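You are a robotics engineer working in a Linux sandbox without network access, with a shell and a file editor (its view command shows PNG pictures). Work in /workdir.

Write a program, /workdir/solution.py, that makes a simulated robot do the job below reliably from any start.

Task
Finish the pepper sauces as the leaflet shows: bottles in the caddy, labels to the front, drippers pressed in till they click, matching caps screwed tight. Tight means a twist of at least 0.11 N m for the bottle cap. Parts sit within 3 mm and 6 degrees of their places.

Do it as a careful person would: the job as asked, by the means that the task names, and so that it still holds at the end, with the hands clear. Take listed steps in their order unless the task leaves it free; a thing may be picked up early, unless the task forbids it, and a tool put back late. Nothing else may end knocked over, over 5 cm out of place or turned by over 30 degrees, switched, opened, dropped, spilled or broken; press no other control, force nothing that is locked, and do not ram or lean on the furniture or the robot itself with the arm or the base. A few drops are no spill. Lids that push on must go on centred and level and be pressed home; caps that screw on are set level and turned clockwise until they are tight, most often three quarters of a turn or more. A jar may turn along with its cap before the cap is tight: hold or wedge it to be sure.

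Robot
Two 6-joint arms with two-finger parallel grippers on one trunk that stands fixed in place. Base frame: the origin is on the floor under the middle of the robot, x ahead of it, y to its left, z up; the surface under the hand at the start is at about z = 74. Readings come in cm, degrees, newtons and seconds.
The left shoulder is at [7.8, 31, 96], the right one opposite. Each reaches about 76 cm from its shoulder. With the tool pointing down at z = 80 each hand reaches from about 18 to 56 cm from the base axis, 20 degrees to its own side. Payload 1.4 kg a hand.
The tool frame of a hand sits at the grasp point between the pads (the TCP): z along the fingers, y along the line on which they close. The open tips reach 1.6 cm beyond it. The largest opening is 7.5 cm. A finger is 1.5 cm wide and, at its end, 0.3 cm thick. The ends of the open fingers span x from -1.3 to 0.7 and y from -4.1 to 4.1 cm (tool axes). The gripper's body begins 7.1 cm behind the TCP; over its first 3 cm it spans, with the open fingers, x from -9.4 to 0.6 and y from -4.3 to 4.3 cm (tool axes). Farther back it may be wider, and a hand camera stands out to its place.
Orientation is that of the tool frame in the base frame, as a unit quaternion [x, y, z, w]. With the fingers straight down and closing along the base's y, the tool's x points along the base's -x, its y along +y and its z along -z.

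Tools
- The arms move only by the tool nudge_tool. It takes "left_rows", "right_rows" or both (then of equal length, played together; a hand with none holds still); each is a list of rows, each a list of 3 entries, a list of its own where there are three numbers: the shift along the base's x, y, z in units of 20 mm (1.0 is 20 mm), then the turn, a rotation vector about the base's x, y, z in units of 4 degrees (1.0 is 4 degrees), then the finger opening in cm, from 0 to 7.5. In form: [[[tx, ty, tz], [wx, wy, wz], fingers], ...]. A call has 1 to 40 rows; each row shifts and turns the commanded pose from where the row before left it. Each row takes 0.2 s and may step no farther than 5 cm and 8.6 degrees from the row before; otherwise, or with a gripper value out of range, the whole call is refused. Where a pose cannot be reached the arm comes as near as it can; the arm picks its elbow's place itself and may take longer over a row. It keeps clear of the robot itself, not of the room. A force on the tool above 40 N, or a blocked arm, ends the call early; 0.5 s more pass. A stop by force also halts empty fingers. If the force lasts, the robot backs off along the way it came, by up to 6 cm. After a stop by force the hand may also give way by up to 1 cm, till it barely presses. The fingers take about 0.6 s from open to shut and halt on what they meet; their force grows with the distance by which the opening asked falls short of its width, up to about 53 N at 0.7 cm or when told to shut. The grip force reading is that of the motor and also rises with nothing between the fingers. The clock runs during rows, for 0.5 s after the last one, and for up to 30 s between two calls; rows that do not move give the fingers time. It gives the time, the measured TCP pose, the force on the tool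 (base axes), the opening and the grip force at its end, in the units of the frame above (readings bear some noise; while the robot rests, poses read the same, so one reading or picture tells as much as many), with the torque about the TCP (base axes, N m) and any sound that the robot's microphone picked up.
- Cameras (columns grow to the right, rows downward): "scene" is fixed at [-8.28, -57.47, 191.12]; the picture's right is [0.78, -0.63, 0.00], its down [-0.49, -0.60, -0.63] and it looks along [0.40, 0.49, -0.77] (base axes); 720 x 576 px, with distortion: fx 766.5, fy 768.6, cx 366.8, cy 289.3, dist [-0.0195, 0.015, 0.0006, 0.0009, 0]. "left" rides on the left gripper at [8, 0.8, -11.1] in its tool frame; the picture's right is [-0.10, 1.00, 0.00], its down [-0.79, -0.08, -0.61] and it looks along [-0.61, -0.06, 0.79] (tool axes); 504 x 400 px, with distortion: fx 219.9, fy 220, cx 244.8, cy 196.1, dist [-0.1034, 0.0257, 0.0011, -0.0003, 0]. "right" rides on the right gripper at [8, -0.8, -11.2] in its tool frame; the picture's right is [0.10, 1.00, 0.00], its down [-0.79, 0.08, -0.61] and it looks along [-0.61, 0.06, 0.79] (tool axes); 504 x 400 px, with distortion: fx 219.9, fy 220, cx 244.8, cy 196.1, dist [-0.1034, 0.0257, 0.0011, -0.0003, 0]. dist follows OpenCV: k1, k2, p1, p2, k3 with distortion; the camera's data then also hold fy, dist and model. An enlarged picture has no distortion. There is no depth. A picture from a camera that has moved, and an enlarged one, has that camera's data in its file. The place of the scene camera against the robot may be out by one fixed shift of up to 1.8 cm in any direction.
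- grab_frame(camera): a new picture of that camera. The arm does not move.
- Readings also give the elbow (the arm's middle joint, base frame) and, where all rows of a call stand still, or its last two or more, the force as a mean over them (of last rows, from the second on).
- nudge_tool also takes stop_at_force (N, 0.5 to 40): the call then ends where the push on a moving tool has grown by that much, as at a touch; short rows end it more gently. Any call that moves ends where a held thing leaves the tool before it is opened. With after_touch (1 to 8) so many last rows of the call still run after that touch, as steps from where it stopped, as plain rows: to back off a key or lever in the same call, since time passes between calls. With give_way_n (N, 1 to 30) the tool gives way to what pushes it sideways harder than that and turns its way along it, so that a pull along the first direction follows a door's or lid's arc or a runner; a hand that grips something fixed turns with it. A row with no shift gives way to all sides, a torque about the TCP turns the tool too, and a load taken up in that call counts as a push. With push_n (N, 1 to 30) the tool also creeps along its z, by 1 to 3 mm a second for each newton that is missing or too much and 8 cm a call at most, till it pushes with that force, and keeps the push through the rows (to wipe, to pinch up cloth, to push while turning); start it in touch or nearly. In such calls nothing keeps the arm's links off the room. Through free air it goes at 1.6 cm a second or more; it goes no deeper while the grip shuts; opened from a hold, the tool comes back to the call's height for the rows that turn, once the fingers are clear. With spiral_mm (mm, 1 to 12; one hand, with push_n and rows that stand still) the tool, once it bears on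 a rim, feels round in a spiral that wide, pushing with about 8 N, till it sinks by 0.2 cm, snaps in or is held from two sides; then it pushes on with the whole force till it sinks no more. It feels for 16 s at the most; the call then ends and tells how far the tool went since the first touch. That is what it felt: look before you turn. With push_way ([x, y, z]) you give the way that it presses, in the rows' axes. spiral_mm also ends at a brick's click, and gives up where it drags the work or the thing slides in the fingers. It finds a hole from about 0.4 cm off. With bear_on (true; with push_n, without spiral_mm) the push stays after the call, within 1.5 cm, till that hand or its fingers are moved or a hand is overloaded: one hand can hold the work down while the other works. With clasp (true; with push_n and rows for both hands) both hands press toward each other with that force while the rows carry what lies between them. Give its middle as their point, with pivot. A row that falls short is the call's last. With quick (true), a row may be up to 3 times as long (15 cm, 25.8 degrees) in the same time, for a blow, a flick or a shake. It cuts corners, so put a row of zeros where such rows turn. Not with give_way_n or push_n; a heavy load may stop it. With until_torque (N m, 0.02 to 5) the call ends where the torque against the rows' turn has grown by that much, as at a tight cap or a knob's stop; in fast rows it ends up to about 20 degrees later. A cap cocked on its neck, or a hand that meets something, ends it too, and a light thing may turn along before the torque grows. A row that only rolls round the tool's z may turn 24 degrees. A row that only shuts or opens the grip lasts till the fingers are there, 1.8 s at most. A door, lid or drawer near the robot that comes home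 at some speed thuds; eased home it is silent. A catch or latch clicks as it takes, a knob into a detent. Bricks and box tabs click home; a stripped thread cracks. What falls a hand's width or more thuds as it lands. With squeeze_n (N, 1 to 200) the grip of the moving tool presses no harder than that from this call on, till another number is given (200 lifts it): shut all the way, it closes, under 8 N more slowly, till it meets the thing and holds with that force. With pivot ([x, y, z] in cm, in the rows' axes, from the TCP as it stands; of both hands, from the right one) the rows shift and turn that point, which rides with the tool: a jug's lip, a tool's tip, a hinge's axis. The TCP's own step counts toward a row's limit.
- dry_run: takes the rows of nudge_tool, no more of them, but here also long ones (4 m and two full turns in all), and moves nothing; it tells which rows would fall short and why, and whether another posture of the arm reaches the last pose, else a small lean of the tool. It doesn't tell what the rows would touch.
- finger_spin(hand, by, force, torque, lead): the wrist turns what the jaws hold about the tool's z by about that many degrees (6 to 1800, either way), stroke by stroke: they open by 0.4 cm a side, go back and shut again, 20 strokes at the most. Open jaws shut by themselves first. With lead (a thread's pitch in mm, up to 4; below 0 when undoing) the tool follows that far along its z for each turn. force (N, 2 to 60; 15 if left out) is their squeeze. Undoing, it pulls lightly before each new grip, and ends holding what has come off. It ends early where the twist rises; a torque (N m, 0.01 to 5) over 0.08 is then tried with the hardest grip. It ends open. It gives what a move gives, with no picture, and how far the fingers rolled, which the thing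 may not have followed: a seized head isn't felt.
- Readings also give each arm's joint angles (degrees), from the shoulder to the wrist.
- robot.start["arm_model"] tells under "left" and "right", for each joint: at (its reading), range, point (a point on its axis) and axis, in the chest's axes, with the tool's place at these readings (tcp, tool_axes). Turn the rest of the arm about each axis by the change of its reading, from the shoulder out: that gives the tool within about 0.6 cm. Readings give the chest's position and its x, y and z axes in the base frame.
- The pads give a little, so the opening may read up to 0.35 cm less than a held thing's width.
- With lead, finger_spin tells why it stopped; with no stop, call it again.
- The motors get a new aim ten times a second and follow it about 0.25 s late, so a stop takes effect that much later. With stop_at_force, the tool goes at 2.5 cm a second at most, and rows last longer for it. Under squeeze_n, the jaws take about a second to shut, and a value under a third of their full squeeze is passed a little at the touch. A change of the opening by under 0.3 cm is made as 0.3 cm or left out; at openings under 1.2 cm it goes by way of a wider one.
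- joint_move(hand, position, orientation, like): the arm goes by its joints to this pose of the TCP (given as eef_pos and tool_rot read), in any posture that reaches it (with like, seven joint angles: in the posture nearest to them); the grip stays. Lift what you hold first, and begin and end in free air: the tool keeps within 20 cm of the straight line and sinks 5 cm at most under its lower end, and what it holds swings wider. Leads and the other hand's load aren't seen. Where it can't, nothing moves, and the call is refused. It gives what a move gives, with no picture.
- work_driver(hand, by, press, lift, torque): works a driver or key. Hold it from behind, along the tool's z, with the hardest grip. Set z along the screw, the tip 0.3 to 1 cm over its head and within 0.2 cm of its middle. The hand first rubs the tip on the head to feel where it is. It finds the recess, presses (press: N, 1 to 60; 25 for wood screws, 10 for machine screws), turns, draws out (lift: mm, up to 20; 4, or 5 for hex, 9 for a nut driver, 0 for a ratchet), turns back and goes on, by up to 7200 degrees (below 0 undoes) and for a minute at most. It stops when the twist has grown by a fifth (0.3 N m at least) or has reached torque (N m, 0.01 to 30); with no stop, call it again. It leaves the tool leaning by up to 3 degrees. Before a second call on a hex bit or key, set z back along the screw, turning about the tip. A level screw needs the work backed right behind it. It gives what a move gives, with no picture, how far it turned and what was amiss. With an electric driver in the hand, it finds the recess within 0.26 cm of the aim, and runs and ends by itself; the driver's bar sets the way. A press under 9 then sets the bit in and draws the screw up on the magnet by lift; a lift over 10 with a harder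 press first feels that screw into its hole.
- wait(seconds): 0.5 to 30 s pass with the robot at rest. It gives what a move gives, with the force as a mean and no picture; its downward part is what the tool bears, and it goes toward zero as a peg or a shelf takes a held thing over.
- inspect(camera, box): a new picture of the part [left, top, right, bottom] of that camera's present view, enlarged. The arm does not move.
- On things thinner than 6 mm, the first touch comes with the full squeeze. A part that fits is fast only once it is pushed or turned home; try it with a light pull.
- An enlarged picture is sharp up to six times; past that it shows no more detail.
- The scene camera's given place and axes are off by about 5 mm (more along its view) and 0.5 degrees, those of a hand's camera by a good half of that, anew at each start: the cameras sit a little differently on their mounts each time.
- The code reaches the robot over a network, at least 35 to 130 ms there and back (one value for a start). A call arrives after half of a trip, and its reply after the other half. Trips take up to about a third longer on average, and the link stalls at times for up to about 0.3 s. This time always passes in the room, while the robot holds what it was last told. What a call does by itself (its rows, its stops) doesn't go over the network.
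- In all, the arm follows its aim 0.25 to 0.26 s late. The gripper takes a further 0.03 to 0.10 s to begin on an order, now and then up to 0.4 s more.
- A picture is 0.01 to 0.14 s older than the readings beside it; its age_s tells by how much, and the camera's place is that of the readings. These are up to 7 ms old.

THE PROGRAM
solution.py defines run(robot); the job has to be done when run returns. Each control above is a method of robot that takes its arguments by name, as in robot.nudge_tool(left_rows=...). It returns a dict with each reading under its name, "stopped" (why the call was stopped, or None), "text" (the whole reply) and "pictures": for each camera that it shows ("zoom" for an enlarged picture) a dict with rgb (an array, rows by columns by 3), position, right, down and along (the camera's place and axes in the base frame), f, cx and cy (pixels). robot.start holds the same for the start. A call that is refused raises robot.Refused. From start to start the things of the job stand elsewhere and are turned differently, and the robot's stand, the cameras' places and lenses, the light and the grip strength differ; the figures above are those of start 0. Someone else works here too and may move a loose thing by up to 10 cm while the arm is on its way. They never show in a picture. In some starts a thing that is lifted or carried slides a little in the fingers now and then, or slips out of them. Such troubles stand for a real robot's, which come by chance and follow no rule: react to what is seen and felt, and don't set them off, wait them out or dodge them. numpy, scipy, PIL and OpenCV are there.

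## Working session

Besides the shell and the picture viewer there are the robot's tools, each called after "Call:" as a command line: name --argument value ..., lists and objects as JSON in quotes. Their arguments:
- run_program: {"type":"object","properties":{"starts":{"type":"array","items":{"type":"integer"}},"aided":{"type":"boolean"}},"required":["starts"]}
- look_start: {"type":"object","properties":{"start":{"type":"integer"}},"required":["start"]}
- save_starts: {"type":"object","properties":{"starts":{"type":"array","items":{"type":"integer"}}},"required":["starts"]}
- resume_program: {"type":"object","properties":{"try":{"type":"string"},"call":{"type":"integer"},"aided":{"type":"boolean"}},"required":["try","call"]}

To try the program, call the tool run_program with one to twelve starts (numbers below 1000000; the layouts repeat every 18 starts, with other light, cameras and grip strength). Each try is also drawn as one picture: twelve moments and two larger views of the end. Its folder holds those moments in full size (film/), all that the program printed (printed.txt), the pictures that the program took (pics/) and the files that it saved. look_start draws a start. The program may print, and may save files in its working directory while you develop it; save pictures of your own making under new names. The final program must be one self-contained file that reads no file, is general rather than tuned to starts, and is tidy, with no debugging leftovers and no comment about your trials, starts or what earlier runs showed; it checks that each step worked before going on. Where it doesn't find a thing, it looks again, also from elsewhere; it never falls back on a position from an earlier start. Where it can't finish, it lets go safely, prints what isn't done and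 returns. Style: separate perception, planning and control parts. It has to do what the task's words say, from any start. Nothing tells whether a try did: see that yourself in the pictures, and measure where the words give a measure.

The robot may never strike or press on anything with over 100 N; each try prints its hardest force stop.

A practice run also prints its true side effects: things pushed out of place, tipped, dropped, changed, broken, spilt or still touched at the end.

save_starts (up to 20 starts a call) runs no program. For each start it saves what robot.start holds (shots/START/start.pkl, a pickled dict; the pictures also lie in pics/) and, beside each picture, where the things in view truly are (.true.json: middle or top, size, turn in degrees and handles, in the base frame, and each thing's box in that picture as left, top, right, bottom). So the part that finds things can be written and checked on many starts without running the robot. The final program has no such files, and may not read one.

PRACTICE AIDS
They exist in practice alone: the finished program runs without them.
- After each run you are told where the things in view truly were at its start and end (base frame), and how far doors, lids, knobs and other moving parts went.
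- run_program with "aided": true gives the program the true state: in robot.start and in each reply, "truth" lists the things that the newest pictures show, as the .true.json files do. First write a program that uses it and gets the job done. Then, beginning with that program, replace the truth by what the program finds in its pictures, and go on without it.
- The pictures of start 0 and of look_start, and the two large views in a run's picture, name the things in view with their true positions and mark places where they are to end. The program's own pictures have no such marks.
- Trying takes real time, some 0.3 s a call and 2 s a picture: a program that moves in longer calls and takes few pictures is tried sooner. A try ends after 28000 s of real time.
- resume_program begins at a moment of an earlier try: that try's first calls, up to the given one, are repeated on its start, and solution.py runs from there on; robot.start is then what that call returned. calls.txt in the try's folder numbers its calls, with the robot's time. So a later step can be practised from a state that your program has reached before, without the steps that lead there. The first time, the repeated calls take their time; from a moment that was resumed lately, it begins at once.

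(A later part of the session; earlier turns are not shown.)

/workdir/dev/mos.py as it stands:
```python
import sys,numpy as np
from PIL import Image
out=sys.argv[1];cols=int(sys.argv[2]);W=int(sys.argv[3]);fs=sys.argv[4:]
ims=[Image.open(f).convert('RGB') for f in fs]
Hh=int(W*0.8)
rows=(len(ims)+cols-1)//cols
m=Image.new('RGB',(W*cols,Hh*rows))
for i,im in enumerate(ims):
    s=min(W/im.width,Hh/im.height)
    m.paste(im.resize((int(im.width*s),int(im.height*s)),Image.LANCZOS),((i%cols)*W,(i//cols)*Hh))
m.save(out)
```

```bash
cd /workdir/dev; grep -n "put_caddy_back" ../runs/026_start38/log.txt | head -3; awk '/put_caddy_back$/{f=1} f' ../runs/026_start38/log.txt | grep -v read_faces | cut -c1-200 | head -60
```

```text
1280:[1537 2731] put_caddy_back
1293:[1548 2750] RECOVER the left arm was stopped: stopped in row 9 (left hand): the force on the tool passed its limit at 43 N (the readings are from after the stop); the commanded pose is now the measured one ['attempt:1811', 'put_caddy_back:1637', '<genexpr>:1637', 'slide:1611', 'follow:1247', 'send:1231']
1295:[1553 2758] put_caddy_back
[1537 2731] put_caddy_back
[1537 2731] slide 
[1537 2732]     slide_grip to [44.01  2.42 74.11] 99 strain 15.9 left green bottle [30.3 29.9 81.6] h-52 t45
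[1538 2735]     travel l [25.9 35.4 88.6] h-52 t45 miss [-0.02 -0.21  0.35]
[1539 2736]   v371 examine l caddy r3.0 sc 0.64 sh 0.88 n 251 at [24.7  26.11 74.2 ] moved [-0.27  1.53  0.24] yaw 38.1 tilt 1.1 err [-0.7  6.7 -0.4  0.1  1.2 -0.1]
[1542 2740]   v372 examine l caddy r0.6 sc 0.66 sh 0.92 n 278 at [25.01 25.7  74.37] moved [ 0.38 -0.18  0.25] yaw 39.0 tilt 1.0 err [-0.6  7.1 -0.6  0.2  1.  -0.2]
[1545 2743]   v373 examine l caddy r0.6 sc 0.67 sh 0.97 n 227 at [25.06 25.49 74.5 ] moved [ 0.17 -0.2   0.3 ] yaw 38.7 tilt 0.6 err [-0.5  7.4 -0.7  0.1  1.1 -0.4]
[1547 2747]     grip (0, 30) -> 3.97 at [30.3 30.8 81.7] h-51 t44
[1548 2750]     reply stopped in row 9 (left hand): the force on the tool passed its limit a [] force [-2.5  0.7  3.3] width 4.13
[1548 2750] PRINT Starting over: the left arm was stopped: stopped in row 9 (left hand): the force on the tool passed its limit at 43 N (the readings are from after the stop); the commanded pose is no
[1548 2750] RECOVER the left arm was stopped: stopped in row 9 (left hand): the force on the tool passed its limit at 43 N (the readings are from after the stop); the commanded pose is now the measure
[1550 2755]     grip (5.73,) -> 5.72 at [31.9 28.5 82.3] h-44 t43
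[1553 2758] put_caddy_back
[1553 2758] slide 
[1553 2759]     slide_grip to [44.01  2.42 74.11] 99 strain 15.9 left green bottle [31.8 28.8 82.1] h-43 t45
[1554 2760]     travel l [26.6 33.6 89.1] h-43 t45 miss [0.06 0.01 0.07]
[1555 2761]   v374 examine l caddy r3.0 sc 0.70 sh 0.56 n 135 at [28.07 22.6  73.31] moved [ 0.8  -0.1  -1.14] yaw 31.3 tilt 1.0 err [-0.5  7.4 -0.7  0.1  1.1 -0.7]
[1556 2762]   v375 examine l caddy r0.6 sc 0.71 sh 0.44 n 142 at [28.4  22.27 73.03] moved [ 0.33 -0.34 -0.28] yaw 33.1 tilt 1.5 err [-0.5  7.4 -0.7  0.1  1.1 -0.7]
[1556 2762] PRINT Starting over: the caddy is not where it was
[1556 2762] RECOVER the caddy is not where it was ['attempt:1811', 'put_caddy_back:1637', '<genexpr>:1637', 'slide:1605', 'approach:1516', 'look:1444']
[1558 2764] find_again caddy
[1560 2765]   v376 examine l caddy r8.0 sc 0.62 sh 0.88 n 197 at [25.06 25.47 74.28] moved [ 0.14 -0.82  0.28] yaw 36.2 tilt 1.0 err [-0.5  7.4 -0.7  0.1  1.1 -0.7]
[1561 2766]   v377 examine l caddy r0.6 sc 0.64 sh 0.86 n 276 at [25.07 25.47 74.3 ] moved [ 0.02 -0.    0.02] yaw 36.2 tilt 1.1 err [-0.5  7.4 -0.7  0.1  1.1 -0.7]
[1561 2766] put_caddy_back
[1561 2766] slide 
[1561 2767]     slide_grip to [44.01  2.42 74.11] 99 strain 15.9 left green bottle [30.5 30.7 81.7] h-54 t45
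[1562 2768]     travel l [26.4 36.4 88.8] h-54 t45 miss [0.3  0.09 0.36]
[1563 2769]   v378 examine l caddy r3.0 sc 0.66 sh 0.92 n 253 at [24.76 25.78 73.54] moved [-0.23  0.23 -0.61] yaw 36.1 tilt 1.0 err [-0.1  7.6 -0.7  0.1  1.1 -0.8]
[1567 2773]   v379 examine l caddy r0.6 sc 0.67 sh 0.95 n 279 at [25.11 25.48 74.09] moved [ 0.37 -0.31  0.36] yaw 36.3 tilt 0.9 err [ 0.   7.7 -0.7  0.2  1.1 -0.6]
[1571 2777]   v380 examine l caddy r0.6 sc 0.67 sh 0.98 n 248 at [25.27 25.22 74.3 ] moved [ 0.26 -0.34  0.25] yaw 36.3 tilt 0.3 err [ 0.3  7.8 -0.7  0.1  1.1 -0.6]
[1574 2781]     grip (0, 30) -> 3.97 at [30.8 30.4 81.7] h-54 t45
[1575 2786]     reply stopped in row 12 (left hand): the force on the tool passed its limit  [] force [-0.4  0.4  0. ] width 4.1
[1575 2786] PRINT Starting over: the left arm was stopped: stopped in row 12 (left hand): the force on the tool passed its limit at 42 N (the readings are from after the stop); the commanded pose is n
[1575 2786] RECOVER the left arm was stopped: stopped in row 12 (left hand): the force on the tool passed its limit at 42 N (the readings are from after the stop); the commanded pose is now the measur
[1577 2790]     grip (5.68,) -> 5.70 at [33.  27.1 81.8] h-41 t43
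[1580 2794] put_caddy_back
[1580 2794] slide 
[1580 2794]     slide_grip to [44.01  2.42 74.11] 99 strain 15.9 left green bottle [32.6 27.5 81.6] h-41 t45
[1581 2795]     travel l [27.3 32.1 88.7] h-41 t45 miss [ 0.07  0.02 -0.05]
[1582 2796]   v381 examine l caddy r3.0 sc 0.50 sh 0.51 n 125 at [29.55 22.71 74.49] moved [1.21 1.45 0.5 ] yaw 50.4 tilt 1.3 err [ 0.4  7.8 -0.7  0.1  1.1 -0.7]
[1583 2797]   v382 examine l caddy r0.6 sc 0.58 sh 0.48 n 148 at [29.04 22.94 74.25] moved [-0.51  0.23 -0.23] yaw 50.1 tilt 0.7 err [ 0.4  7.8 -0.7  0.1  1.1 -0.7]
[1583 2797] PRINT Starting over: the caddy is not where it was
[1583 2797] RECOVER the caddy is not where it was ['attempt:1811', 'put_caddy_back:1637', '<genexpr>:1637', 'slide:1605', 'approach:1516', 'look:1444']
[1585 2799] find_again caddy
[1587 2801]   v383 examine l caddy r8.0 sc 0.63 sh 0.80 n 164 at [25.37 24.67 74.36] moved [ 0.37 -0.55  0.36] yaw 39.1 tilt 1.1 err [ 0.4  7.8 -0.7  0.1  1.1 -0.7]
[1588 2802]   v384 examine l caddy r0.6 sc 0.66 sh 0.93 n 257 at [25.45 24.61 74.35] moved [ 0.08 -0.06 -0.01] yaw 40.6 tilt 2.1 err [ 0.4  7.8 -0.7  0.1  1.1 -0.7]
[1588 2802] put_caddy_back
[1588 2802] slide 
[1588 2802]     slide_grip to [44.01  2.42 74.11] 99 strain 15.9 left green bottle [30.7 30.1 81.8] h-49 t45
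[1589 2804]     travel l [26.1 35.4 88.9] h-49 t45 miss [ 0.18 -0.02  0.38]
[1590 2805]   v385 examine l caddy r3.0 sc 0.69 sh 0.88 n 244 at [25.26 24.97 73.52] moved [-0.34  0.45 -0.68] yaw 40.7 tilt 1.3 err [ 0.   7.4 -0.8  0.1  1.2 -0.9]
[1597 2812]   v386 examine l caddy r0.6 sc 0.69 sh 0.92 n 279 at [25.73 24.49 74.23] moved [ 0.32 -0.35  0.49] yaw 40.9 tilt 0.8 err [-0.5  7.4 -0.7  0.1  1.1 -0.7]
[1600 2815]   v387 examine l caddy r0.6 sc 0.69 sh 0.95 n 243 at [25.85 24.12 74.37] moved [ 0.11 -0.39  0.25] yaw 40.7 tilt 0.7 err [-0.6  7.2 -0.7  0.   1.2 -0.9]
[1604 2820]     grip (0, 30) -> 4.00 at [30.9 29.7 81.6] h-50 t44
[1608 2839]     grip (6.0,) -> 5.97 at [41.7 10.3 81.1] h7 t41
[1610 2842]   v388 examine l caddy r3.0 sc 0.34 sh 0.56 n 134 at [41.01  3.   72.96] moved [-0.88 -0.12  0.59] yaw 96.1 tilt 1.9 err [-0.8  7.  -0.7  0.   1.2 -1. ]
[1610 2842] PRINT Starting over: the caddy is not where it was
[1610 2842] RECOVER the caddy is not where it was ['attempt:1811', 'put_caddy_back:1637', '<genexpr>:1637', 'slide:1615', 'look:1444']
[1612 2844] find_again caddy
[1614 2845]   v389 examine l caddy r8.0 sc 0.37 sh 0.61 n 113 at [41.58  3.82 74.75] moved [2.32 2.45 0.75] yaw 109.2 tilt 2.4 err [-0.8  7.  -0.7  0.   1.2 -1. ]
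```

```bash
cd /workdir/dev; for s in 40 70 37; do echo == $s; grep "RECOVER\|CHECK\|survey edge\|slide_grip\|^\[[0-9]* [0-9]*\] set_" ../runs/026_start$s/log.txt | cut -c1-190 | awk '/set_cap/{exit} {print}' | head -40; done
```

```text
== 40
[51 64]     survey edge 19.8
[51 64] set_bottle yellow
[51 64]     slide_grip to [27.53 -2.15 74.17] 81 strain 0.0 left caddy [29.9  6.  77.9] h-9 t10
[65 87] RECOVER the left arm was stopped: stopped in row 7 (left hand): the arm was blocked (hand on something outside); the commanded pose is now the measured one ['attempt:1811', 'set_bott
[68 91] set_bottle yellow
[68 92]     slide_grip to [27.51 -1.69 74.05] 81 strain 0.0 left caddy [28.7 -0.9 77.8] h-9 t10
[135 207] RECOVER the yellow bottle did not go into its pocket ['attempt:1811', 'set_bottle:1664']
[139 217] set_bottle yellow
[158 248] set_bottle green
[191 305] set_bottle red
[234 379] set_dripper red
[283 479] set_dripper green
[333 575] set_dripper yellow
== 70
[48 64]     survey edge 20.1
[48 64] set_bottle red
[77 119] RECOVER the red bottle did not go into its pocket ['attempt:1811', 'set_bottle:1664']
[81 128] set_bottle red
[106 171] set_bottle yellow
[158 278] set_bottle green
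[199 355] set_dripper red
[239 441] set_dripper green
[284 525] set_dripper yellow
== 37
[43 51]     survey edge 30.5
[43 51] set_bottle yellow
[43 51]     slide_grip to [39.01 -7.21 74.11] 103 strain 3.3 right caddy [56.6 -7.8 77.9] h13 t20
[63 87] RECOVER the caddy is not where it was ['attempt:1811', 'set_bottle:1647', 'fetch:1581', 'bring_caddy_near:1625', 'slide:1615', 'look:1444']
[68 93] set_bottle yellow
[68 93]     slide_grip to [39.01 -3.57 73.99] 102 strain 2.1 right caddy [ 43.1 -17.7  77.8] h12 t20
[118 187] RECOVER the yellow bottle did not go into its pocket ['attempt:1811', 'set_bottle:1664']
[121 193] set_bottle yellow
[138 219] RECOVER the yellow bottle did not go into its pocket ['attempt:1811', 'set_bottle:1664']
[141 225] set_bottle yellow
[163 260] RECOVER the yellow bottle did not go into its pocket ['attempt:1811', 'set_bottle:1664']
[167 269] set_bottle yellow
[184 295] RECOVER the yellow bottle did not go into its pocket ['attempt:1811', 'set_bottle:1664']
[187 301] set_bottle yellow
[220 357] set_bottle red
[277 455] set_bottle green
[318 513] set_dripper red
[358 583] set_dripper green
[407 668] set_dripper yellow
```

```bash
cd /workdir/dev; awk -F'[][ ]' '$2>=56 && $2<=108' ../runs/026_start70/log.txt | grep -v read_faces | cut -c1-180
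```

```text
[57 80]   v29 examine l red bottle r0.6 sc 1.00 sh 0.90 n 237 at [23.16 13.44 74.02] moved [-0.03 -0.06  0.04] yaw 80.4 tilt 0.1 err [-0.4  2.2  2.7  0.3  0.2  0. ]
[59 83]     grip (0, 30) -> 3.98 at [23.2 13.4 80.8] h-100 t15
[60 83]   v30 close red bottle held True sh 0.96 n 166 moved [-0.13 -0.05 -0.  ] turn [ 0.2 -0.  -0.5] tilt 0.2 local [ 1.68 -0.08  6.59]
[62 87]   v31 close red bottle held True sh 0.88 n 150 moved [-0.07 -0.18  0.14] turn [-1.8  0.2 -0.5] tilt 1.4 local [ 1.42 -0.07  6.57]
[63 93]     travel l [33.8 -9.7 86.9] h-84 t14 miss [ 0.06 -0.    0.28]
[64 95]   v32 examine l caddy r3.0 sc 1.00 sh 0.98 n 375 at [33.   -2.4  74.54] moved [-0.08  0.03  0.35] yaw 95.3 tilt 1.0 err [-0.4  2.1  2.7  0.3  0.3  0. ]
[65 96]   v33 close red bottle held True sh 0.94 n 167 moved [0.   0.28 0.  ] turn [1.3 0.  0.1] tilt 1.3 local [ 1.7  -0.04  6.5 ]
[68 101]   v34 examine l caddy r0.6 sc 1.00 sh 0.99 n 397 at [32.99 -2.47 74.37] moved [ 0.02 -0.03  0.03] yaw 95.4 tilt 0.6 err [-0.5  2.   2.6  0.3  0.3 -0.2]
[69 102]   v35 close red bottle held True sh 0.95 n 165 moved [ 0.04 -0.05 -0.1 ] turn [ 0.7 -0.2 -0.3] tilt 1.3 local [ 1.67 -0.01  6.62]
[73 108]   v36 examine l caddy r0.6 sc 1.00 sh 0.98 n 467 at [33.23 -2.36 74.34] moved [0.27 0.13 0.11] yaw 95.7 tilt 0.9 err [-0.6  1.9  2.6  0.3  0.3 -0.3]
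[74 109]   v37 close red bottle held True sh 0.97 n 167 moved [-0.01 -0.    0.05] turn [-0.4  0.1 -0. ] tilt 0.4 local [ 1.66 -0.02  6.57]
[77 119]   v38 close red bottle held True sh 0.85 n 116 moved [-0.09  0.19  0.1 ] turn [ 0.   0.1 -0.1] tilt 1.2 local [ 1.79 -0.06  6.45]
[77 119] PRINT Starting over: the red bottle did not go into its pocket
[77 119] RECOVER the red bottle did not go into its pocket ['attempt:1811', 'set_bottle:1664']
[81 128] set_bottle red
[82 130]     travel l [33.9 -9.9 86.9] h-83 t15 miss [-0.19  0.18 -0.85]
[83 131]   v39 examine l caddy r3.0 sc 1.00 sh 0.97 n 371 at [33.09 -2.41 74.09] moved [-0.06 -0.02 -0.1 ] yaw 95.7 tilt 0.7 err [-0.7  1.8  2.6  0.3  0.3 -0.4]
[84 133]   v40 close red bottle held True sh 0.85 n 141 moved [ 0.02 -0.47 -0.03] turn [-1.8 -0.1 -0.4] tilt 2.9 local [ 1.35 -0.1   6.61]
[87 139]   v41 examine l caddy r0.6 sc 1.00 sh 0.99 n 380 at [32.92 -2.47 73.99] moved [-0.14 -0.06 -0.07] yaw 95.5 tilt 0.5 err [-0.8  1.8  2.6  0.3  0.3 -0.4]
[88 140]   v42 close red bottle held True sh 0.91 n 160 moved [-0.04  0.3  -0.05] turn [1.7 0.2 1.1] tilt 1.7 local [ 1.66 -0.11  6.58]
[91 145]   v43 examine l caddy r0.6 sc 1.00 sh 0.99 n 469 at [33.04 -2.55 74.17] moved [ 0.11 -0.09  0.17] yaw 95.5 tilt 0.7 err [-0.8  1.9  2.6  0.3  0.3 -0.4]
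[92 146]   v44 close red bottle held True sh 0.96 n 163 moved [0.03 0.01 0.03] turn [ 0.  -0.2  0.6] tilt 0.3 local [ 1.66 -0.07  6.55]
[101 164]   v45 close red bottle held True sh 0.88 n 112 moved [0.02 0.24 0.1 ] turn [ 0.4 -0.2 -0.4] tilt 1.2 local [ 1.83 -0.02  6.43]
[103 168]     grip (5.4,) -> 5.38 at [ 33.6 -10.   82.5] h-85 t16
[105 171]   v46 examine l caddy r0.6 sc 1.00 sh 0.96 n 268 at [33.17 -2.33 74.09] moved [ 0.18  0.2  -0.01] yaw 95.9 tilt 0.3 err [-0.9  1.9  2.6  0.3  0.3 -0.5]
[106 171]   v47 close red bottle  True sh 0.93 n 235 moved [ 0.03 -0.06 -0.09] turn [-0.6 -0.1 -0.3] tilt 0.6 local [-7.56 -0.02  0.91]
[106 171] set_bottle yellow
[106 171] read_front yellow bottle
[106 171] visit yellow bottle  
[107 176]     travel l [40.7 34.7 94.4] h-25 t15 miss [-0.07  0.22 -0.87]
[108 177]   v48 examine l yellow bottle r4.0 sc 0.90 sh 0.90 n 146 at [44.2  33.03 72.88] moved [ 0.02 -0.01 -1.1 ] yaw 17.6 tilt 0.6 err [-0.9  1.9  2.6  0.3  0.3 -0.5]
[108 177]     grasp 12.0 left [44.3 33.  80. ] h18 t15
[108 177] pick left yellow bottle 
```

```bash
cd /workdir/dev; awk -F'[][ ]' '$2>=43 && $2<=140' ../runs/026_start37/log.txt | grep -v read_faces | cut -c1-180
```

```text
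[43 51] read_front caddy
[43 51]     survey edge 30.5
[43 51] set_bottle yellow
[43 51] slide 
[43 51]     slide_grip to [39.01 -7.21 74.11] 103 strain 3.3 right caddy [56.6 -7.8 77.9] h13 t20
[44 54]     travel r [53.6 -8.5 86.4] h13 t20 miss [-0.25 -0.05 -0.38]
[45 56]   v25 examine r caddy r3.0 sc 1.00 sh 0.85 n 424 at [55.43 -4.43 74.04] moved [-0.07 -0.22 -0.07] yaw 103.0 tilt 0.4 err [ 2.1  0.1 -0.2  0.3  0.   0.2]
[47 58]   v26 examine r caddy r0.6 sc 0.39 sh 0.45 n 262 at [54.83 -5.01 73.2 ] moved [-0.66 -0.63 -0.81] yaw 102.8 tilt 0.8 err [ 2.  -0.  -0.1  0.3  0.1  0.2]
[48 59]   v27 examine r caddy r3.0 sc 0.67 sh 0.57 n 307 at [54.37 -7.38 74.02] moved [-1.12 -3.    0.  ] yaw 102.4 tilt 0.5 err [ 2.  -0.  -0.1  0.3  0.1  0.2]
[49 60]   v28 examine r caddy r0.6 sc 0.69 sh 0.59 n 327 at [54.42 -7.35 73.96] moved [ 0.06  0.03 -0.06] yaw 101.9 tilt 0.6 err [ 2.  -0.  -0.1  0.3  0.1  0.2]
[52 63]   v29 examine r caddy r0.6 sc 0.62 sh 0.57 n 259 at [54.7  -6.73 74.13] moved [ 0.04 -0.05  0.15] yaw 101.6 tilt 0.5 err [ 2.1 -0.2  0.1  0.5  0.7  0.2]
[57 72]     grip (0, 25) -> 3.33 at [55.5 -9.9 77.5] h12 t20
[60 83]     grip (5.5,) -> 5.53 at [ 40.8 -10.3  77.2] h12 t22
[62 86]   v30 examine r caddy r3.0 sc 0.76 sh 0.54 n 251 at [41.33 -9.75 73.74] moved [ 1.29 -2.7  -0.03] yaw 102.0 tilt 0.6 err [ 2.2 -0.2 -0.   0.5  0.7  0.1]
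[63 87]   v31 examine r caddy r0.6 sc 0.76 sh 0.53 n 303 at [41.31 -9.74 73.78] moved [-0.02  0.    0.04] yaw 101.8 tilt 0.7 err [ 2.2 -0.2 -0.   0.5  0.7  0.1]
[63 87] PRINT Starting over: the caddy is not where it was
[63 87] RECOVER the caddy is not where it was ['attempt:1811', 'set_bottle:1647', 'fetch:1581', 'bring_caddy_near:1625', 'slide:1615', 'look:1444']
[65 90] find_again caddy
[67 91]   v32 examine r caddy r8.0 sc 0.96 sh 0.82 n 298 at [ 42.01 -14.05  73.92] moved [ 0.11  1.24 -0.08] yaw 102.5 tilt 0.6 err [ 2.2 -0.2 -0.   0.5  0.7  0.1]
[68 93]   v33 examine r caddy r0.6 sc 0.96 sh 0.96 n 529 at [ 42.01 -14.03  73.95] moved [-0.01  0.02  0.03] yaw 102.4 tilt 0.5 err [ 2.2 -0.2 -0.   0.5  0.7  0.1]
[68 93] set_bottle yellow
[68 93] slide 
[68 93]     slide_grip to [39.01 -3.57 73.99] 102 strain 2.1 right caddy [ 43.1 -17.7  77.8] h12 t20
[69 95]     travel r [ 40.1 -18.3  86.2] h12 t20 miss [0.07 0.05 0.25]
[70 96]   v34 examine r caddy r3.0 sc 0.97 sh 0.87 n 430 at [ 42.01 -14.27  73.92] moved [-0.01 -0.2  -0.07] yaw 102.0 tilt 0.3 err [ 2.1 -0.1 -0.1  0.5  0.7  0.1]
[73 100]   v35 examine r caddy r0.6 sc 0.97 sh 0.91 n 505 at [ 41.94 -14.18  73.91] moved [-0.08  0.04 -0.05] yaw 102.1 tilt 0.1 err [ 2.1 -0.2 -0.1  0.5  0.8  0.2]
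[76 103]   v36 examine r caddy r0.6 sc 0.97 sh 0.90 n 405 at [ 42.01 -14.21  73.92] moved [ 0.05 -0.03 -0.04] yaw 102.0 tilt 0.2 err [ 2.2 -0.2 -0.2  0.5  0.8  0.2]
[78 107]     grip (0, 25) -> 3.33 at [ 43.  -17.9  77.8] h12 t20
[81 115]     grip (5.5,) -> 5.49 at [40.3 -7.7 77.9] h11 t20
[83 118]   v37 examine r caddy r3.0 sc 1.00 sh 0.84 n 412 at [39.57 -4.06 74.25] moved [ 0.3  -0.16  0.35] yaw 101.8 tilt 0.3 err [ 2.2 -0.2 -0.2  0.5  0.8  0.2]
[83 118] read_front yellow bottle
[83 118] visit yellow bottle  
[84 122]     travel r [48.1 15.5 90.4] h82 t45 miss [-0.41 -0.16 -3.86]
[85 122]   v38 examine r yellow bottle r4.0 sc 0.99 sh 0.91 n 128 at [49.45 28.64 73.83] moved [-0.12  2.66 -0.04] yaw 35.3 tilt 1.3 err [ 2.2 -0.1 -0.2  0.5  0.8  0.1]
[85 123]     grasp 0.0 left [49.5 28.7 80.7] h36 t15
[85 123] pick left yellow bottle 
[86 127]     travel r [ 27. -30. 102.] h0 t6 miss [ 0.21 -0.01  2.11]
[87 129]     travel l [47.6 27.3 89.4] h36 t15 miss [-0.3   0.17  0.01]
[88 130]   v39 examine l yellow bottle r3.0 sc 0.99 sh 0.89 n 187 at [49.36 26.19 74.14] moved [-0.18 -2.46  0.24] yaw 34.7 tilt 0.3 err [-0.6 -1.9  1.   0.1  0.1  0.7]
[90 133]   v40 examine l yellow bottle r0.6 sc 1.00 sh 0.93 n 249 at [49.36 26.87 74.09] moved [-0.05  0.07  0.01] yaw 36.4 tilt 0.3 err [-0.7 -2.   1.   0.2  0.8  0.6]
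[94 137]   v41 examine l yellow bottle r0.6 sc 1.00 sh 0.87 n 229 at [49.37 27.06 74.15] moved [-0.02  0.23  0.11] yaw 36.0 tilt 0.2 err [-0.7 -2.   0.9  0.2  0.8  0.6]
[97 141]     grip (0, 30) -> 3.98 at [49.4 27.  81. ] h36 t15
[98 142]   v42 close yellow bottle held True sh 0.91 n 186 moved [-0.04 -0.07 -0.05] turn [-0.3  0.3  0.1] tilt 0.4 local [1.94 0.02 6.66]
[100 146]   v43 close yellow bottle held True sh 0.75 n 156 moved [-0.17 -0.14 -0.  ] turn [-1.   1.2  0.9] tilt 3.8 local [2.23 0.01 6.6 ]
[101 154]     travel l [39.6 -4.2 87.1] h-79 t17 miss [ 0.07 -0.15 -0.03]
[102 156]   v44 examine l caddy r3.0 sc 1.00 sh 0.89 n 205 at [38.55 -3.91 74.43] moved [-0.97  0.13  0.3 ] yaw 101.1 tilt 0.5 err [-0.8 -2.1  0.9  0.2  0.7  0.5]
[103 158]   v45 close yellow bottle held True sh 0.80 n 152 moved [-0.13  0.4   0.19] turn [2.2 0.7 0.1] tilt 3.0 local [ 2.58 -0.05  6.3 ]
[107 166]   v46 examine l caddy r0.6 sc 1.00 sh 0.89 n 212 at [38.95 -3.79 74.39] moved [0.19 0.13 0.09] yaw 101.6 tilt 0.7 err [-0.7 -2.1  0.9  0.4  0.7  0.4]
[108 167]   v47 close yellow bottle held True sh 0.89 n 173 moved [ 0.15 -0.71 -0.11] turn [-3.9 -1.  -0.3] tilt 4.6 local [ 1.93 -0.02  6.65]
[112 174]   v48 examine l caddy r0.6 sc 1.00 sh 0.89 n 207 at [38.91 -3.75 74.24] moved [-0.    0.03 -0.01] yaw 101.5 tilt 1.0 err [-0.7 -2.1  0.8  0.4  0.7  0.3]
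[113 176]   v49 close yellow bottle held True sh 0.75 n 157 moved [0.02 0.24 0.04] turn [ 0.9 -0.1  0.3] tilt 1.0 local [2.14 0.04 6.54]
[117 186]     reply stopped in row 9 (left hand): the force on the tool changed by as much [] force [-1.1 -0.2 -0.7] width 3.98
[118 187]   v50 close yellow bottle held True sh 0.94 n 185 moved [-0.17  0.02  0.05] turn [ 0.5  0.4 -0.6] tilt 1.0 local [2.09 0.   6.52]
[118 187] PRINT Starting over: the yellow bottle did not go into its pocket
[118 187] RECOVER the yellow bottle did not go into its pocket ['attempt:1811', 'set_bottle:1664']
[121 193] set_bottle yellow
[122 195]     travel l [39.  -3.9 87. ] h-79 t16 miss [ 0.21 -0.27  1.15]
[123 196]   v51 examine l caddy r3.0 sc 1.00 sh 0.92 n 213 at [38.78 -3.88 74.25] moved [-0.1  -0.15  0.09] yaw 101.5 tilt 0.8 err [-0.6 -2.   0.7  0.4  0.6  0.2]
[124 197]   v52 close yellow bottle held True sh 0.91 n 176 moved [-0.   -0.01 -0.02] turn [ 0.1  0.  -0.4] tilt 1.9 local [ 2.08 -0.    6.54]
[127 201]   v53 examine l caddy r0.6 sc 1.00 sh 0.86 n 198 at [38.74 -3.63 74.14] moved [-0.04  0.2  -0.02] yaw 101.6 tilt 0.2 err [-0.6 -1.9  0.6  0.4  0.7  0.1]
[128 202]   v54 close yellow bottle held True sh 0.92 n 184 moved [ 0.01 -0.01 -0.01] turn [ 0.2 -0.   0.1] tilt 0.4 local [2.08 0.01 6.57]
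[131 206]   v55 examine l caddy r0.6 sc 1.00 sh 0.87 n 207 at [38.9  -3.69 74.04] moved [ 0.15 -0.04 -0.05] yaw 102.0 tilt 0.5 err [-0.6 -1.9  0.6  0.4  0.6  0. ]
[132 207]   v56 close yellow bottle held True sh 0.92 n 182 moved [ 0. -0. -0.] turn [ 0.1  0.  -0.2] tilt 0.4 local [2.08 0.01 6.57]
[137 218]     reply stopped in row 11 (left hand): the force on the tool changed by as muc [] force [-2.2  1.  -0.3] width 3.98
[138 219]   v57 close yellow bottle held True sh 0.90 n 172 moved [-0.19  0.09  0.05] turn [ 0.2  0.3 -0.4] tilt 0.2 local [ 2.11 -0.02  6.53]
[138 219] PRINT Starting over: the yellow bottle did not go into its pocket
[138 219] RECOVER the yellow bottle did not go into its pocket ['attempt:1811', 'set_bottle:1664']
```

```bash
cd /workdir/dev; R=../runs/026_start37; python3 mos.py /tmp/m.png 3 520 $R/v0048.jpg $R/v0049.jpg $R/v0050.jpg $R/v0055.jpg $R/v0056.jpg $R/v0057.jpg; cat off.py; ls $R | head -20; ls $R/pics | wc -l
```

```text
import glob,pickle,sys,re
exec(''.join(open(f).read() for f in sorted(glob.glob('/workdir/dev/src/*.py'))))
from PIL import Image
np.set_printoptions(precision=2,suppress=True,linewidth=200)
def load(p):
    k=pickle.load(open(p,'rb'))
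    if k['rgb'].ndim<3: k['rgb']=cv2.imdecode(k['rgb'],-1); k['blind']=cv2.imdecode(k['blind'],-1)
    v=View(dict(rgb=k['rgb'],f=k['f'],cx=k['centre'][0],cy=k['centre'][1]),k['frame'],k.get('wood',USUAL_WOOD)); v.blind=k['blind']
    if 'shape' in k:
        nm=lambda n:globals()[[x for x in n if x.isupper()][0]]
        k['shape']=nm(k['shape']); k['others']=[(nm(n),f) for n,f in k['others']]
    return v,k
def draw(view,shape,frame,others=()):
    im=view.rgb.copy()
    for p in view.project(apply(frame,visible_edges(view,shape,frame,others)[0])): cv2.circle(im,(int(round(p[0])),int(round(p[1]))),0,(0,255,255),-1)
    return im
calls.txt
film
film.png
k0022.pkl
k0023.pkl
k0024.pkl
k0025.pkl
k0026.pkl
k0027.pkl
k0028.pkl
k0029.pkl
k0030.pkl
k0031.pkl
k0041.pkl
k0042.pkl
k0043.pkl
k0044.pkl
k0045.pkl
k0046.pkl
k0047.pkl
556
```

View /tmp/m.png

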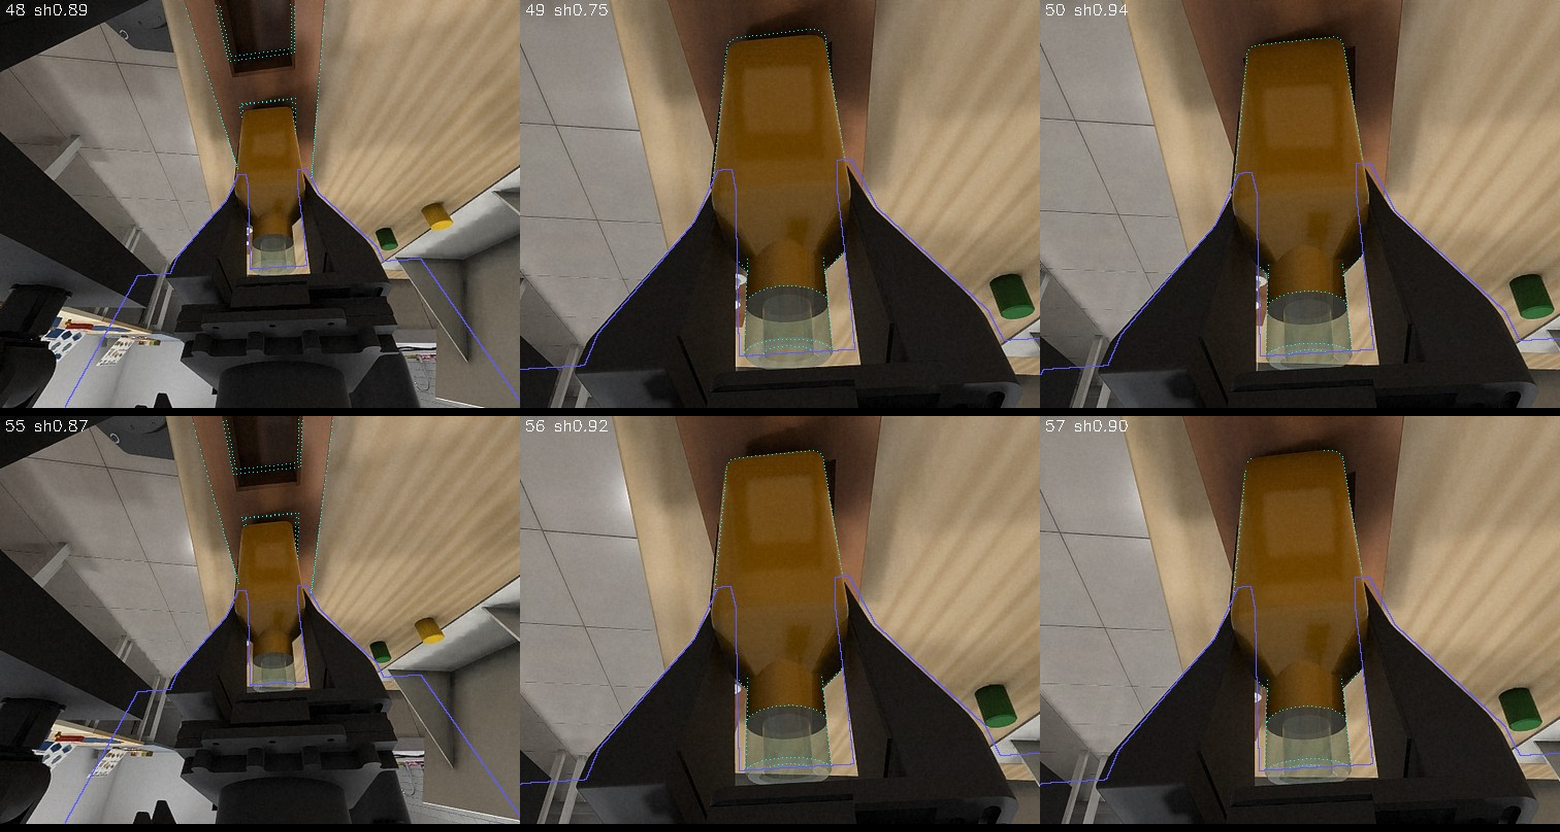

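```bash
cd /workdir/dev; awk -F'[][ ]' '$2>=51 && $2<=72' ../runs/026_start40/log.txt | grep -v read_faces | cut -c1-180; grep -n "left the tool\|slipped" ../runs/*/log.txt | cut -c1-200 | head; for s in 38 40 70 37 36; do echo == $s; grep "examine . dripper rest" ../runs/026_start$s/log.txt | awk '{print $1,$4,$5,$8,$9,$10,$11,$12,$15,$16,$17,$18,$19, $(NF-12),$(NF-11),$(NF-10)}' | cut -c1-110 | awk 'NR%3==1'; done
```

```text
[51 64] read_front caddy
[51 64]     survey edge 19.8
[51 64] set_bottle yellow
[51 64] slide 
[51 64]     slide_grip to [27.53 -2.15 74.17] 81 strain 0.0 left caddy [29.9  6.  77.9] h-9 t10
[52 66]     travel r [ 27. -30. 102.] h0 t6 miss [ 0.17 -0.07 -0.12]
[53 69]     travel l [28.4  6.3 86.8] h-9 t10 miss [0.01 0.09 0.1 ]
[54 70]   v27 examine l caddy r3.0 sc 0.99 sh 0.95 n 503 at [29.    2.78 74.58] moved [-0.03  0.43  0.4 ] yaw 80.4 tilt 0.6 err [-0.2 -1.8  2.5 -0.1 -0.2  0.7]
[57 73]   v28 examine l caddy r0.6 sc 0.99 sh 0.97 n 557 at [29.06  2.84 74.22] moved [ 0.03  0.1  -0.01] yaw 80.8 tilt 0.4 err [-0.  -1.7  2.4 -0.1 -0.3  0.4]
[60 76]   v29 examine l caddy r0.6 sc 0.99 sh 0.96 n 521 at [28.99  2.79 74.1 ] moved [-0.06 -0.05 -0.  ] yaw 80.9 tilt 0.2 err [ 0.1 -1.6  2.4 -0.1 -0.3  0.3]
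[65 87]     reply stopped in row 7 (left hand): the arm was blocked (hand on something o [] force [-1.5  0.   4.9] width 5.51
[65 87] PRINT Starting over: the left arm was stopped: stopped in row 7 (left hand): the arm was blocked (hand on something outside); the commanded pose is now the measured one
[65 87] RECOVER the left arm was stopped: stopped in row 7 (left hand): the arm was blocked (hand on something outside); the commanded pose is now the measured one ['attempt:1811',
[68 91] set_bottle yellow
[68 91] slide 
[68 92]     slide_grip to [27.51 -1.69 74.05] 81 strain 0.0 left caddy [28.7 -0.9 77.8] h-9 t10
[69 93]     travel l [27.2 -0.7 86.7] h-9 t10 miss [0.21 0.08 0.38]
[70 94]   v30 examine l caddy r3.0 sc 0.99 sh 0.92 n 463 at [29.48  2.53 74.22] moved [ 0.46 -0.28  0.17] yaw 80.2 tilt 0.7 err [ 0.2 -1.5  2.4 -0.1 -0.3  0.2]
../runs/026_start40/log.txt:1464:[1519 2797]     reply stopped in row 1 (left hand): the held thing left the tool; the comman [] force [-1.1 -1.   0.3] width 0.0
../runs/026_start40/log.txt:1465:[1519 2797] PRINT Starting over: the left arm was stopped: stopped in row 1 (left hand): the held thing left the tool; the commanded pose is now the measured one
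../runs/026_start40/log.txt:1466:[1519 2797] RECOVER the left arm was stopped: stopped in row 1 (left hand): the held thing left the tool; the commanded pose is now the measured one ['attempt:1811', '
../runs/026_start40/log.txt:1527:[1565 2869]     reply stopped in row 6 (left hand): the held thing left the tool; the comman [] force [-0.9 -0.4 -0.5] width 0.0
../runs/026_start40/log.txt:1528:[1565 2869] PRINT Starting over: the left arm was stopped: stopped in row 6 (left hand): the held thing left the tool; the commanded pose is now the measured one
../runs/026_start40/log.txt:1529:[1565 2869] RECOVER the left arm was stopped: stopped in row 6 (left hand): the held thing left the tool; the commanded pose is now the measured one ['attempt:1811', '
../runs/026_start40/log.txt:1879:[1824 3269]     reply stopped in row 3 (left hand): the held thing left the tool; the comman [] force [ 1.4 -0.5  0.1] width 0.24
../runs/026_start40/log.txt:1880:[1824 3269] PRINT Starting over: the left arm was stopped: stopped in row 3 (left hand): the held thing left the tool; the commanded pose is now the measured one
../runs/026_start40/log.txt:1881:[1824 3269] RECOVER the left arm was stopped: stopped in row 3 (left hand): the held thing left the tool; the commanded pose is now the measured one ['attempt:1811', '
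../runs/026_start40/log.txt:1980:[1921 3443]     reply stopped in row 3 (left hand): the held thing left the tool; the comman [] force [ 1.2 -1.  -0.6] width 0.0
== 38
[16 examine l r8.0 sc 0.98 sh 0.86 at [ 35.5 -20.49 74.31] -0.97 0.31] yaw
[205 examine r r3.0 sc 0.98 sh 0.99 at [ 36.73 -20.15 73.7 -0.25 -0.22] yaw
[256 examine r r0.6 sc 1.00 sh 1.00 at [ 36.67 -20.76 73.9 0.02 -0.08] yaw
== 40
[23 examine l r8.0 sc 0.80 sh 0.84 at [33.35 12.73 73.35] moved -0.56 -0.65] yaw
[32 examine r r0.6 sc 0.99 sh 1.00 at [ 23.65 -24.4 73.6 0.04 -0.04] yaw
[239 examine r r0.6 sc 1.00 sh 0.97 at [ 24.67 -24.77 74.05] -0. 0.03] yaw
[335 examine r r3.0 sc 0.99 sh 0.99 at [ 25.53 -25.24 73.75] 0.01 -0.23] yaw
== 70
[23 examine l r8.0 sc 0.97 sh 1.00 at [ 28.39 -26.03 74.52] -5.26 0.52] yaw
[202 examine r r3.0 sc 0.97 sh 1.00 at [ 27.98 -24.93 73.63] -0.35] yaw 102.4
[243 examine r r0.6 sc 1.00 sh 0.99 at [ 28.24 -25.15 73.9 0.01 -0.06] yaw
== 37
[13 examine l r8.0 sc 1.00 sh 1.00 at [ 37.38 -29.78 74.73] -5.15 0.73] yaw
[321 examine r r3.0 sc 1.00 sh 1.00 at [ 36.22 -30.12 73.81] -0.16] yaw 86.4
[362 examine r r0.6 sc 1.00 sh 0.99 at [ 36.32 -30.13 73.83] 0.01] yaw 85.5
== 36
[15 examine l r8.0 sc 1.00 sh 0.98 at [ 41.25 -23.02 74.36] -0.37 0.36] yaw
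[189 examine r r3.0 sc 0.98 sh 1.00 at [ 41.63 -22.49 73.7 -0.14 -0.22] yaw
[262 examine r r0.6 sc 0.99 sh 1.00 at [ 42.01 -22.91 73.83] -0.05 -0.12] yaw
```

```bash
cd /workdir/dev; awk -F'[][ ]' '$2>=234 && $2<=262' ../runs/026_start40/log.txt | grep -v read_faces | cut -c1-180; grep "examine . dripper rest" ../runs/026_start40/log.txt | cut -c1-130 | sed -n '4,40p'; sed -n '60,68p' ../runs/026_start40/calls.txt | cut -c1-200; cat ../runs/026_start40/printed.txt | tail -20 | cut -c1-300
```

```text
[234 379]   v84 close red bottle  True sh 0.83 n 212 moved [ 0.    0.06 -0.07] turn [-0.2  0.3 -0.3] tilt 0.4 local [-7.44  0.01  0.93]
[234 379] set_dripper red
[234 380]     grasp 0.3 right [ 24.8 -30.7  77.4] h26 t0
[234 380] pick right dripper 
[235 385]     travel l [ 27.  30. 102.] h0 t6 miss [-0.27  0.28 -0.75]
[236 387]     travel r [ 24.8 -30.7  83.4] h26 t0 miss [ 0.08 -0.01  0.25]
[237 388]   v85 examine r dripper rest r3.0 sc 0.99 sh 0.98 n 165 at [ 24.64 -24.6   74.  ] moved [-0.41  1.15 -0.  ] yaw 87.4 tilt 1.2 err [-0.6 -3.  -1.  -0.4  0.1  0.6]
[239 390]   v86 examine r dripper rest r0.6 sc 1.00 sh 0.97 n 202 at [ 24.67 -24.77  74.05] moved [ 0.01 -0.    0.03] yaw 88.0 tilt 0.8 err [-0.3 -3.  -1.7 -0.3 -0.1  0.5]
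[240 391]   v87 close dripper  True sh 0.90 n 264 moved [-0.   -0.02  0.1 ] turn [-0.8  0.6  0. ] tilt 1.0 local [-5.02  0.    1.7 ]
[242 393]   v88 close dripper  True sh 0.92 n 283 moved [ 0.02 -0.01  0.03] turn [-0.2  0.1 -0. ] tilt 1.2 local [-5.02 -0.02  1.73]
[250 417]     settle missed [ 0.06  0.04 -0.25] [ 0.62 -1.04  0.49]
[251 418]   v89 close dripper  True sh 0.92 n 279 moved [ 0.01 -0.    0.  ] turn [-0.1 -0.   0.1] tilt 1.3 local [-5.02 -0.02  1.73]
[255 430]     settle missed [ 0.02  0.08 -0.29] [ 0.64 -1.89  0.51]
[256 435]     grip (0, 30) -> 1.84 at [ 24.6 -29.8  77.8] h28 t3
[257 435]   v90 close dripper held True sh 0.90 n 195 moved [ 0.05 -0.03  0.  ] turn [0.2 0.1 0.1] tilt 1.2 local [-0.06  0.04  2.03]
[259 439]   v91 close dripper held True sh 0.91 n 196 moved [ 0.03 -0.01 -0.07] turn [-0.5  0.5 -0.1] tilt 1.4 local [-0.08  0.04  2.08]
[259 439] align right red bottle   
[260 444]     travel r [28.5 -8.9 92.2] h37 t2 miss [0.04 0.18 0.01]
[261 445]   v92 examine r caddy r3.0 sc 0.98 sh 0.88 n 266 at [28.75 -2.3  74.54] moved [-0.58 -0.77  0.46] yaw 82.3 tilt 0.6 err [-0.1 -3.1 -2.1 -0.3 -0.1  0.5]
[32 31]   v18 examine r dripper rest r0.6 sc 0.99 sh 1.00 n 244 at [ 23.65 -24.4   73.6 ] moved [-0.02  0.04 -0.04] yaw 85.9 tilt 
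[41 48]   v22 examine r dripper rest r4.0 sc 1.00 sh 0.97 n 152 at [ 25.12 -26.05  74.04] moved [ 0.47 -1.38  0.1 ] yaw 86.4 tilt 
[237 388]   v85 examine r dripper rest r3.0 sc 0.99 sh 0.98 n 165 at [ 24.64 -24.6   74.  ] moved [-0.41  1.15 -0.  ] yaw 87.4 til
[239 390]   v86 examine r dripper rest r0.6 sc 1.00 sh 0.97 n 202 at [ 24.67 -24.77  74.05] moved [ 0.01 -0.    0.03] yaw 88.0 til
[285 484]   v103 examine r dripper rest r3.0 sc 0.96 sh 1.00 n 137 at [ 24.5  -25.5   74.06] moved [-0.15 -0.74  0.02] yaw 88.4 ti
[288 487]   v104 examine r dripper rest r0.6 sc 0.99 sh 0.99 n 171 at [ 24.5  -25.24  73.96] moved [-0.05  0.09 -0.07] yaw 88.5 ti
[335 581]   v121 examine r dripper rest r3.0 sc 0.99 sh 0.99 n 100 at [ 25.53 -25.24  73.75] moved [ 1.01  0.01 -0.23] yaw 90.3 ti
[338 584]   v122 examine r dripper rest r0.6 sc 0.99 sh 0.96 n 136 at [ 25.36 -25.11  73.7 ] moved [ 0.04  0.14 -0.07] yaw 90.1 ti
60 75.9 s inspect
61 78.2 s nudge_tool
62 80.4 s nudge_tool
63 82.5 s nudge_tool
64 84.7 s nudge_tool
65 87.2 s nudge_tool
66 88.7 s nudge_tool
67 90.7 s nudge_tool
68 92.0 s nudge_tool
Starting over: the left arm was stopped: stopped in row 7 (left hand): the arm was blocked (hand on something 
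Starting over: the yellow bottle did not go into its pocket
Starting over: the caddy is not where it was
Starting over: the right arm was stopped: stopped in row 9 (right hand): the arm was blocked (hand on somethin
Starting over: the left arm was stopped: stopped in row 1 (left hand): the held thing left the tool; the comma
wall 3598 cpu 158 fits 404
```

```bash
cd /workdir/dev; awk -F'[][ ]' '$2>=1495 && $2<=1530' ../runs/026_start40/log.txt | grep -v read_faces | cut -c1-160 | tail -32
```

```text
[1499 2764]     roll 27 j6 -65.5 twist -0.034
[1500 2766]     reply stopped in row 4 (left hand): the torque grew by the amount asked; the [] force [-0.5 -1.2  1. ] width 2.69
[1500 2766]     roll 23 j6 -69.6 twist -0.019
[1501 2768]     reply stopped in row 4 (left hand): the torque grew by the amount asked; the [] force [ 0.1  0.  -0.1] width 2.64
[1501 2768]     roll 19 j6 -74.3 twist 0.014
[1502 2770]     reply stopped in row 4 (left hand): the torque grew by the amount asked; the [] force [0.5 0.6 0.3] width 2.6
[1502 2770]     roll 14 j6 -78.4 twist -0.023
[1503 2771]     reply stopped in row 4 (left hand): the torque grew by the amount asked; the [] force [ 0.2  0.  -0.4] width 2.53
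[1503 2771]     roll 10 j6 -82.4 twist 0.006
[1504 2774]     roll 6 j6 -85.9 twist 0.138
[1506 2776]     grip (5.2,) -> 5.19 at [35.5 13.6 87.6] h-118 t7
[1507 2780]     roll -176 j6 91.5 twist -0.027
[1508 2781]     roll 8 j6 84.2 twist 0.052
[1512 2784]   v356 close green cap  True sh 0.47 n 160 moved [-0.42  0.38  0.24] turn [ 0.2  0.4 -0.1] tilt 1.0 local [-0.32 -0.52 11.  ]
[1514 2788]     grip (0, 25) -> 2.74 at [32.4  8.4 88.5] h50 t1
[1515 2790]     lower [32.4   8.33 88.4 ] force [-1.9  2.   5.2]
[1516 2792]     reply stopped in row 4 (left hand): the torque grew by the amount asked; the [] force [-0.7 -1.   0.3] width 2.72
[1516 2792]     roll 30 j6 73.9 twist -0.049
[1517 2794]     reply stopped in row 3 (left hand): the torque grew by the amount asked; the [] force [ 0.  -1.2  0.4] width 2.65
[1517 2794]     roll 30 j6 70.1 twist -0.030
[1518 2796]     reply stopped in row 4 (left hand): the torque grew by the amount asked; the [] force [-1.2 -0.8  3.3] width 2.12
[1518 2796]     roll 30 j6 61.4 twist -0.011
[1519 2797]     reply stopped in row 1 (left hand): the held thing left the tool; the comman [] force [-1.1 -1.   0.3] width 0.0
[1519 2797] PRINT Starting over: the left arm was stopped: stopped in row 1 (left hand): the held thing left the tool; the commanded pose is now the measured on
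[1519 2797] RECOVER the left arm was stopped: stopped in row 1 (left hand): the held thing left the tool; the commanded pose is now the measured one ['attempt:1
[1521 2801]     grip (4,) -> 4.00 at [30.6  8.7 89. ] h29 t4
[1524 2804] set_cap green
[1524 2804] tighten green cap
[1524 2804]     stroke left 51 -119
[1525 2806]     travel l [30.7  9.5 94. ] h-34 t20 miss [ 0.05 -0.21 -0.03]
[1526 2807]   v357 examine l caddy r3.0 sc 1.00 sh 0.95 n 144 at [26.95 12.44 74.02] moved [ 0.98  1.28 -0.02] yaw -18.4 tilt 0.5 err [ 0.1 -1.   0.4 -0.2 -0.2 
[1529 2810]   v358 close green cap  True sh 0.97 n 309 moved [ 0.15  0.14 -0.68] turn [-0.2  0.2 -0.6] tilt 0.3 local [-0.18  0.1  10.47]
```

```bash
cd /workdir/dev; R=../runs/026_start40; python3 mos.py /tmp/m.png 3 520 $R/v0027.jpg $R/v0028.jpg $R/v0029.jpg; awk -F'[][ ]' '$2>=69 && $2<=84' ../runs/026_start40/log.txt | grep -v read_faces | cut -c1-180
```

```text
[69 93]     travel l [27.2 -0.7 86.7] h-9 t10 miss [0.21 0.08 0.38]
[70 94]   v30 examine l caddy r3.0 sc 0.99 sh 0.92 n 463 at [29.48  2.53 74.22] moved [ 0.46 -0.28  0.17] yaw 80.2 tilt 0.7 err [ 0.2 -1.5  2.4 -0.1 -0.3  0.2]
[73 98]   v31 examine l caddy r0.6 sc 0.99 sh 0.95 n 533 at [29.47  2.8  74.08] moved [ 0.09  0.17 -0.05] yaw 80.5 tilt 0.3 err [ 0.4 -1.4  2.3 -0.2 -0.3  0.2]
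[75 100]   v32 examine l caddy r0.6 sc 0.99 sh 0.95 n 499 at [29.47  2.85 74.02] moved [ 0.02  0.06 -0.02] yaw 80.5 tilt 0.2 err [ 0.4 -1.3  2.3 -0.2 -0.3  0.1]
[80 107]     settle missed [ 0.21 -0.11 -0.29] [-0.42 -0.35  0.4 ]
[81 110]     grip (0, 25) -> 3.33 at [28.9 -0.9 77.9] h-9 t9
[84 116]     grip (5.5,) -> 5.46 at [28.4 -5.3 78. ] h-9 t12
```

View /tmp/m.png

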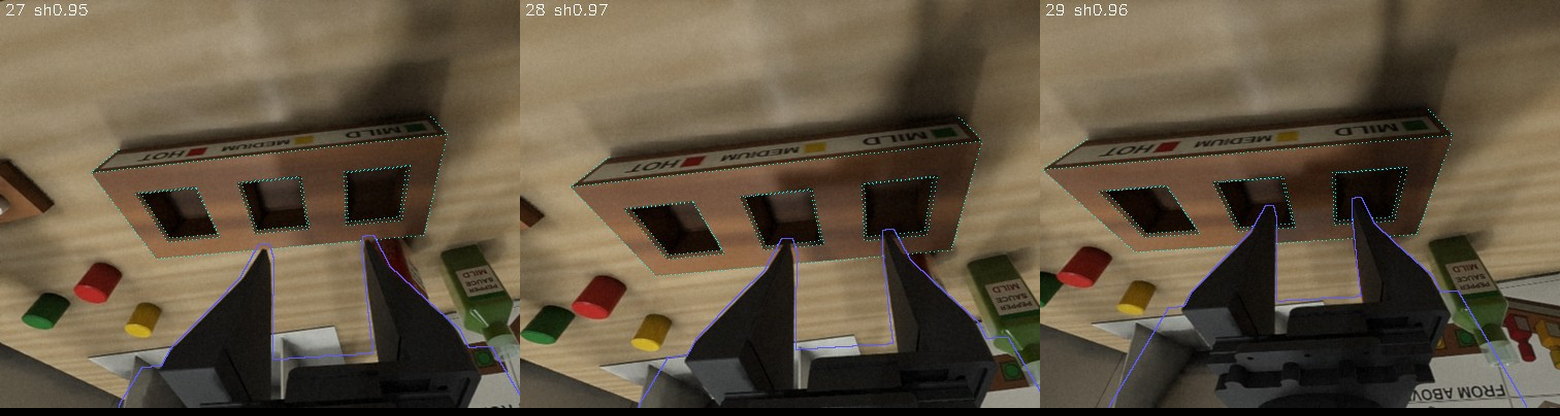

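```bash
cd /workdir/dev; R=../runs/026_start38; python3 mos.py /tmp/m.png 3 520 $R/v0373.jpg $R/v0375.jpg $R/v0387.jpg $R/v0388.jpg $R/film/$(ls $R/film | sed -n 11p) $R/film/$(ls $R/film | sed -n 12p); ls $R/film
```

```text
00_0s.png
01_54s.png
02_143s.png
03_230s.png
04_446s.png
05_687s.png
06_940s.png
07_1160s.png
08_1588s.png
09_1958s.png
10_2534s.png
11_2717s.png
```

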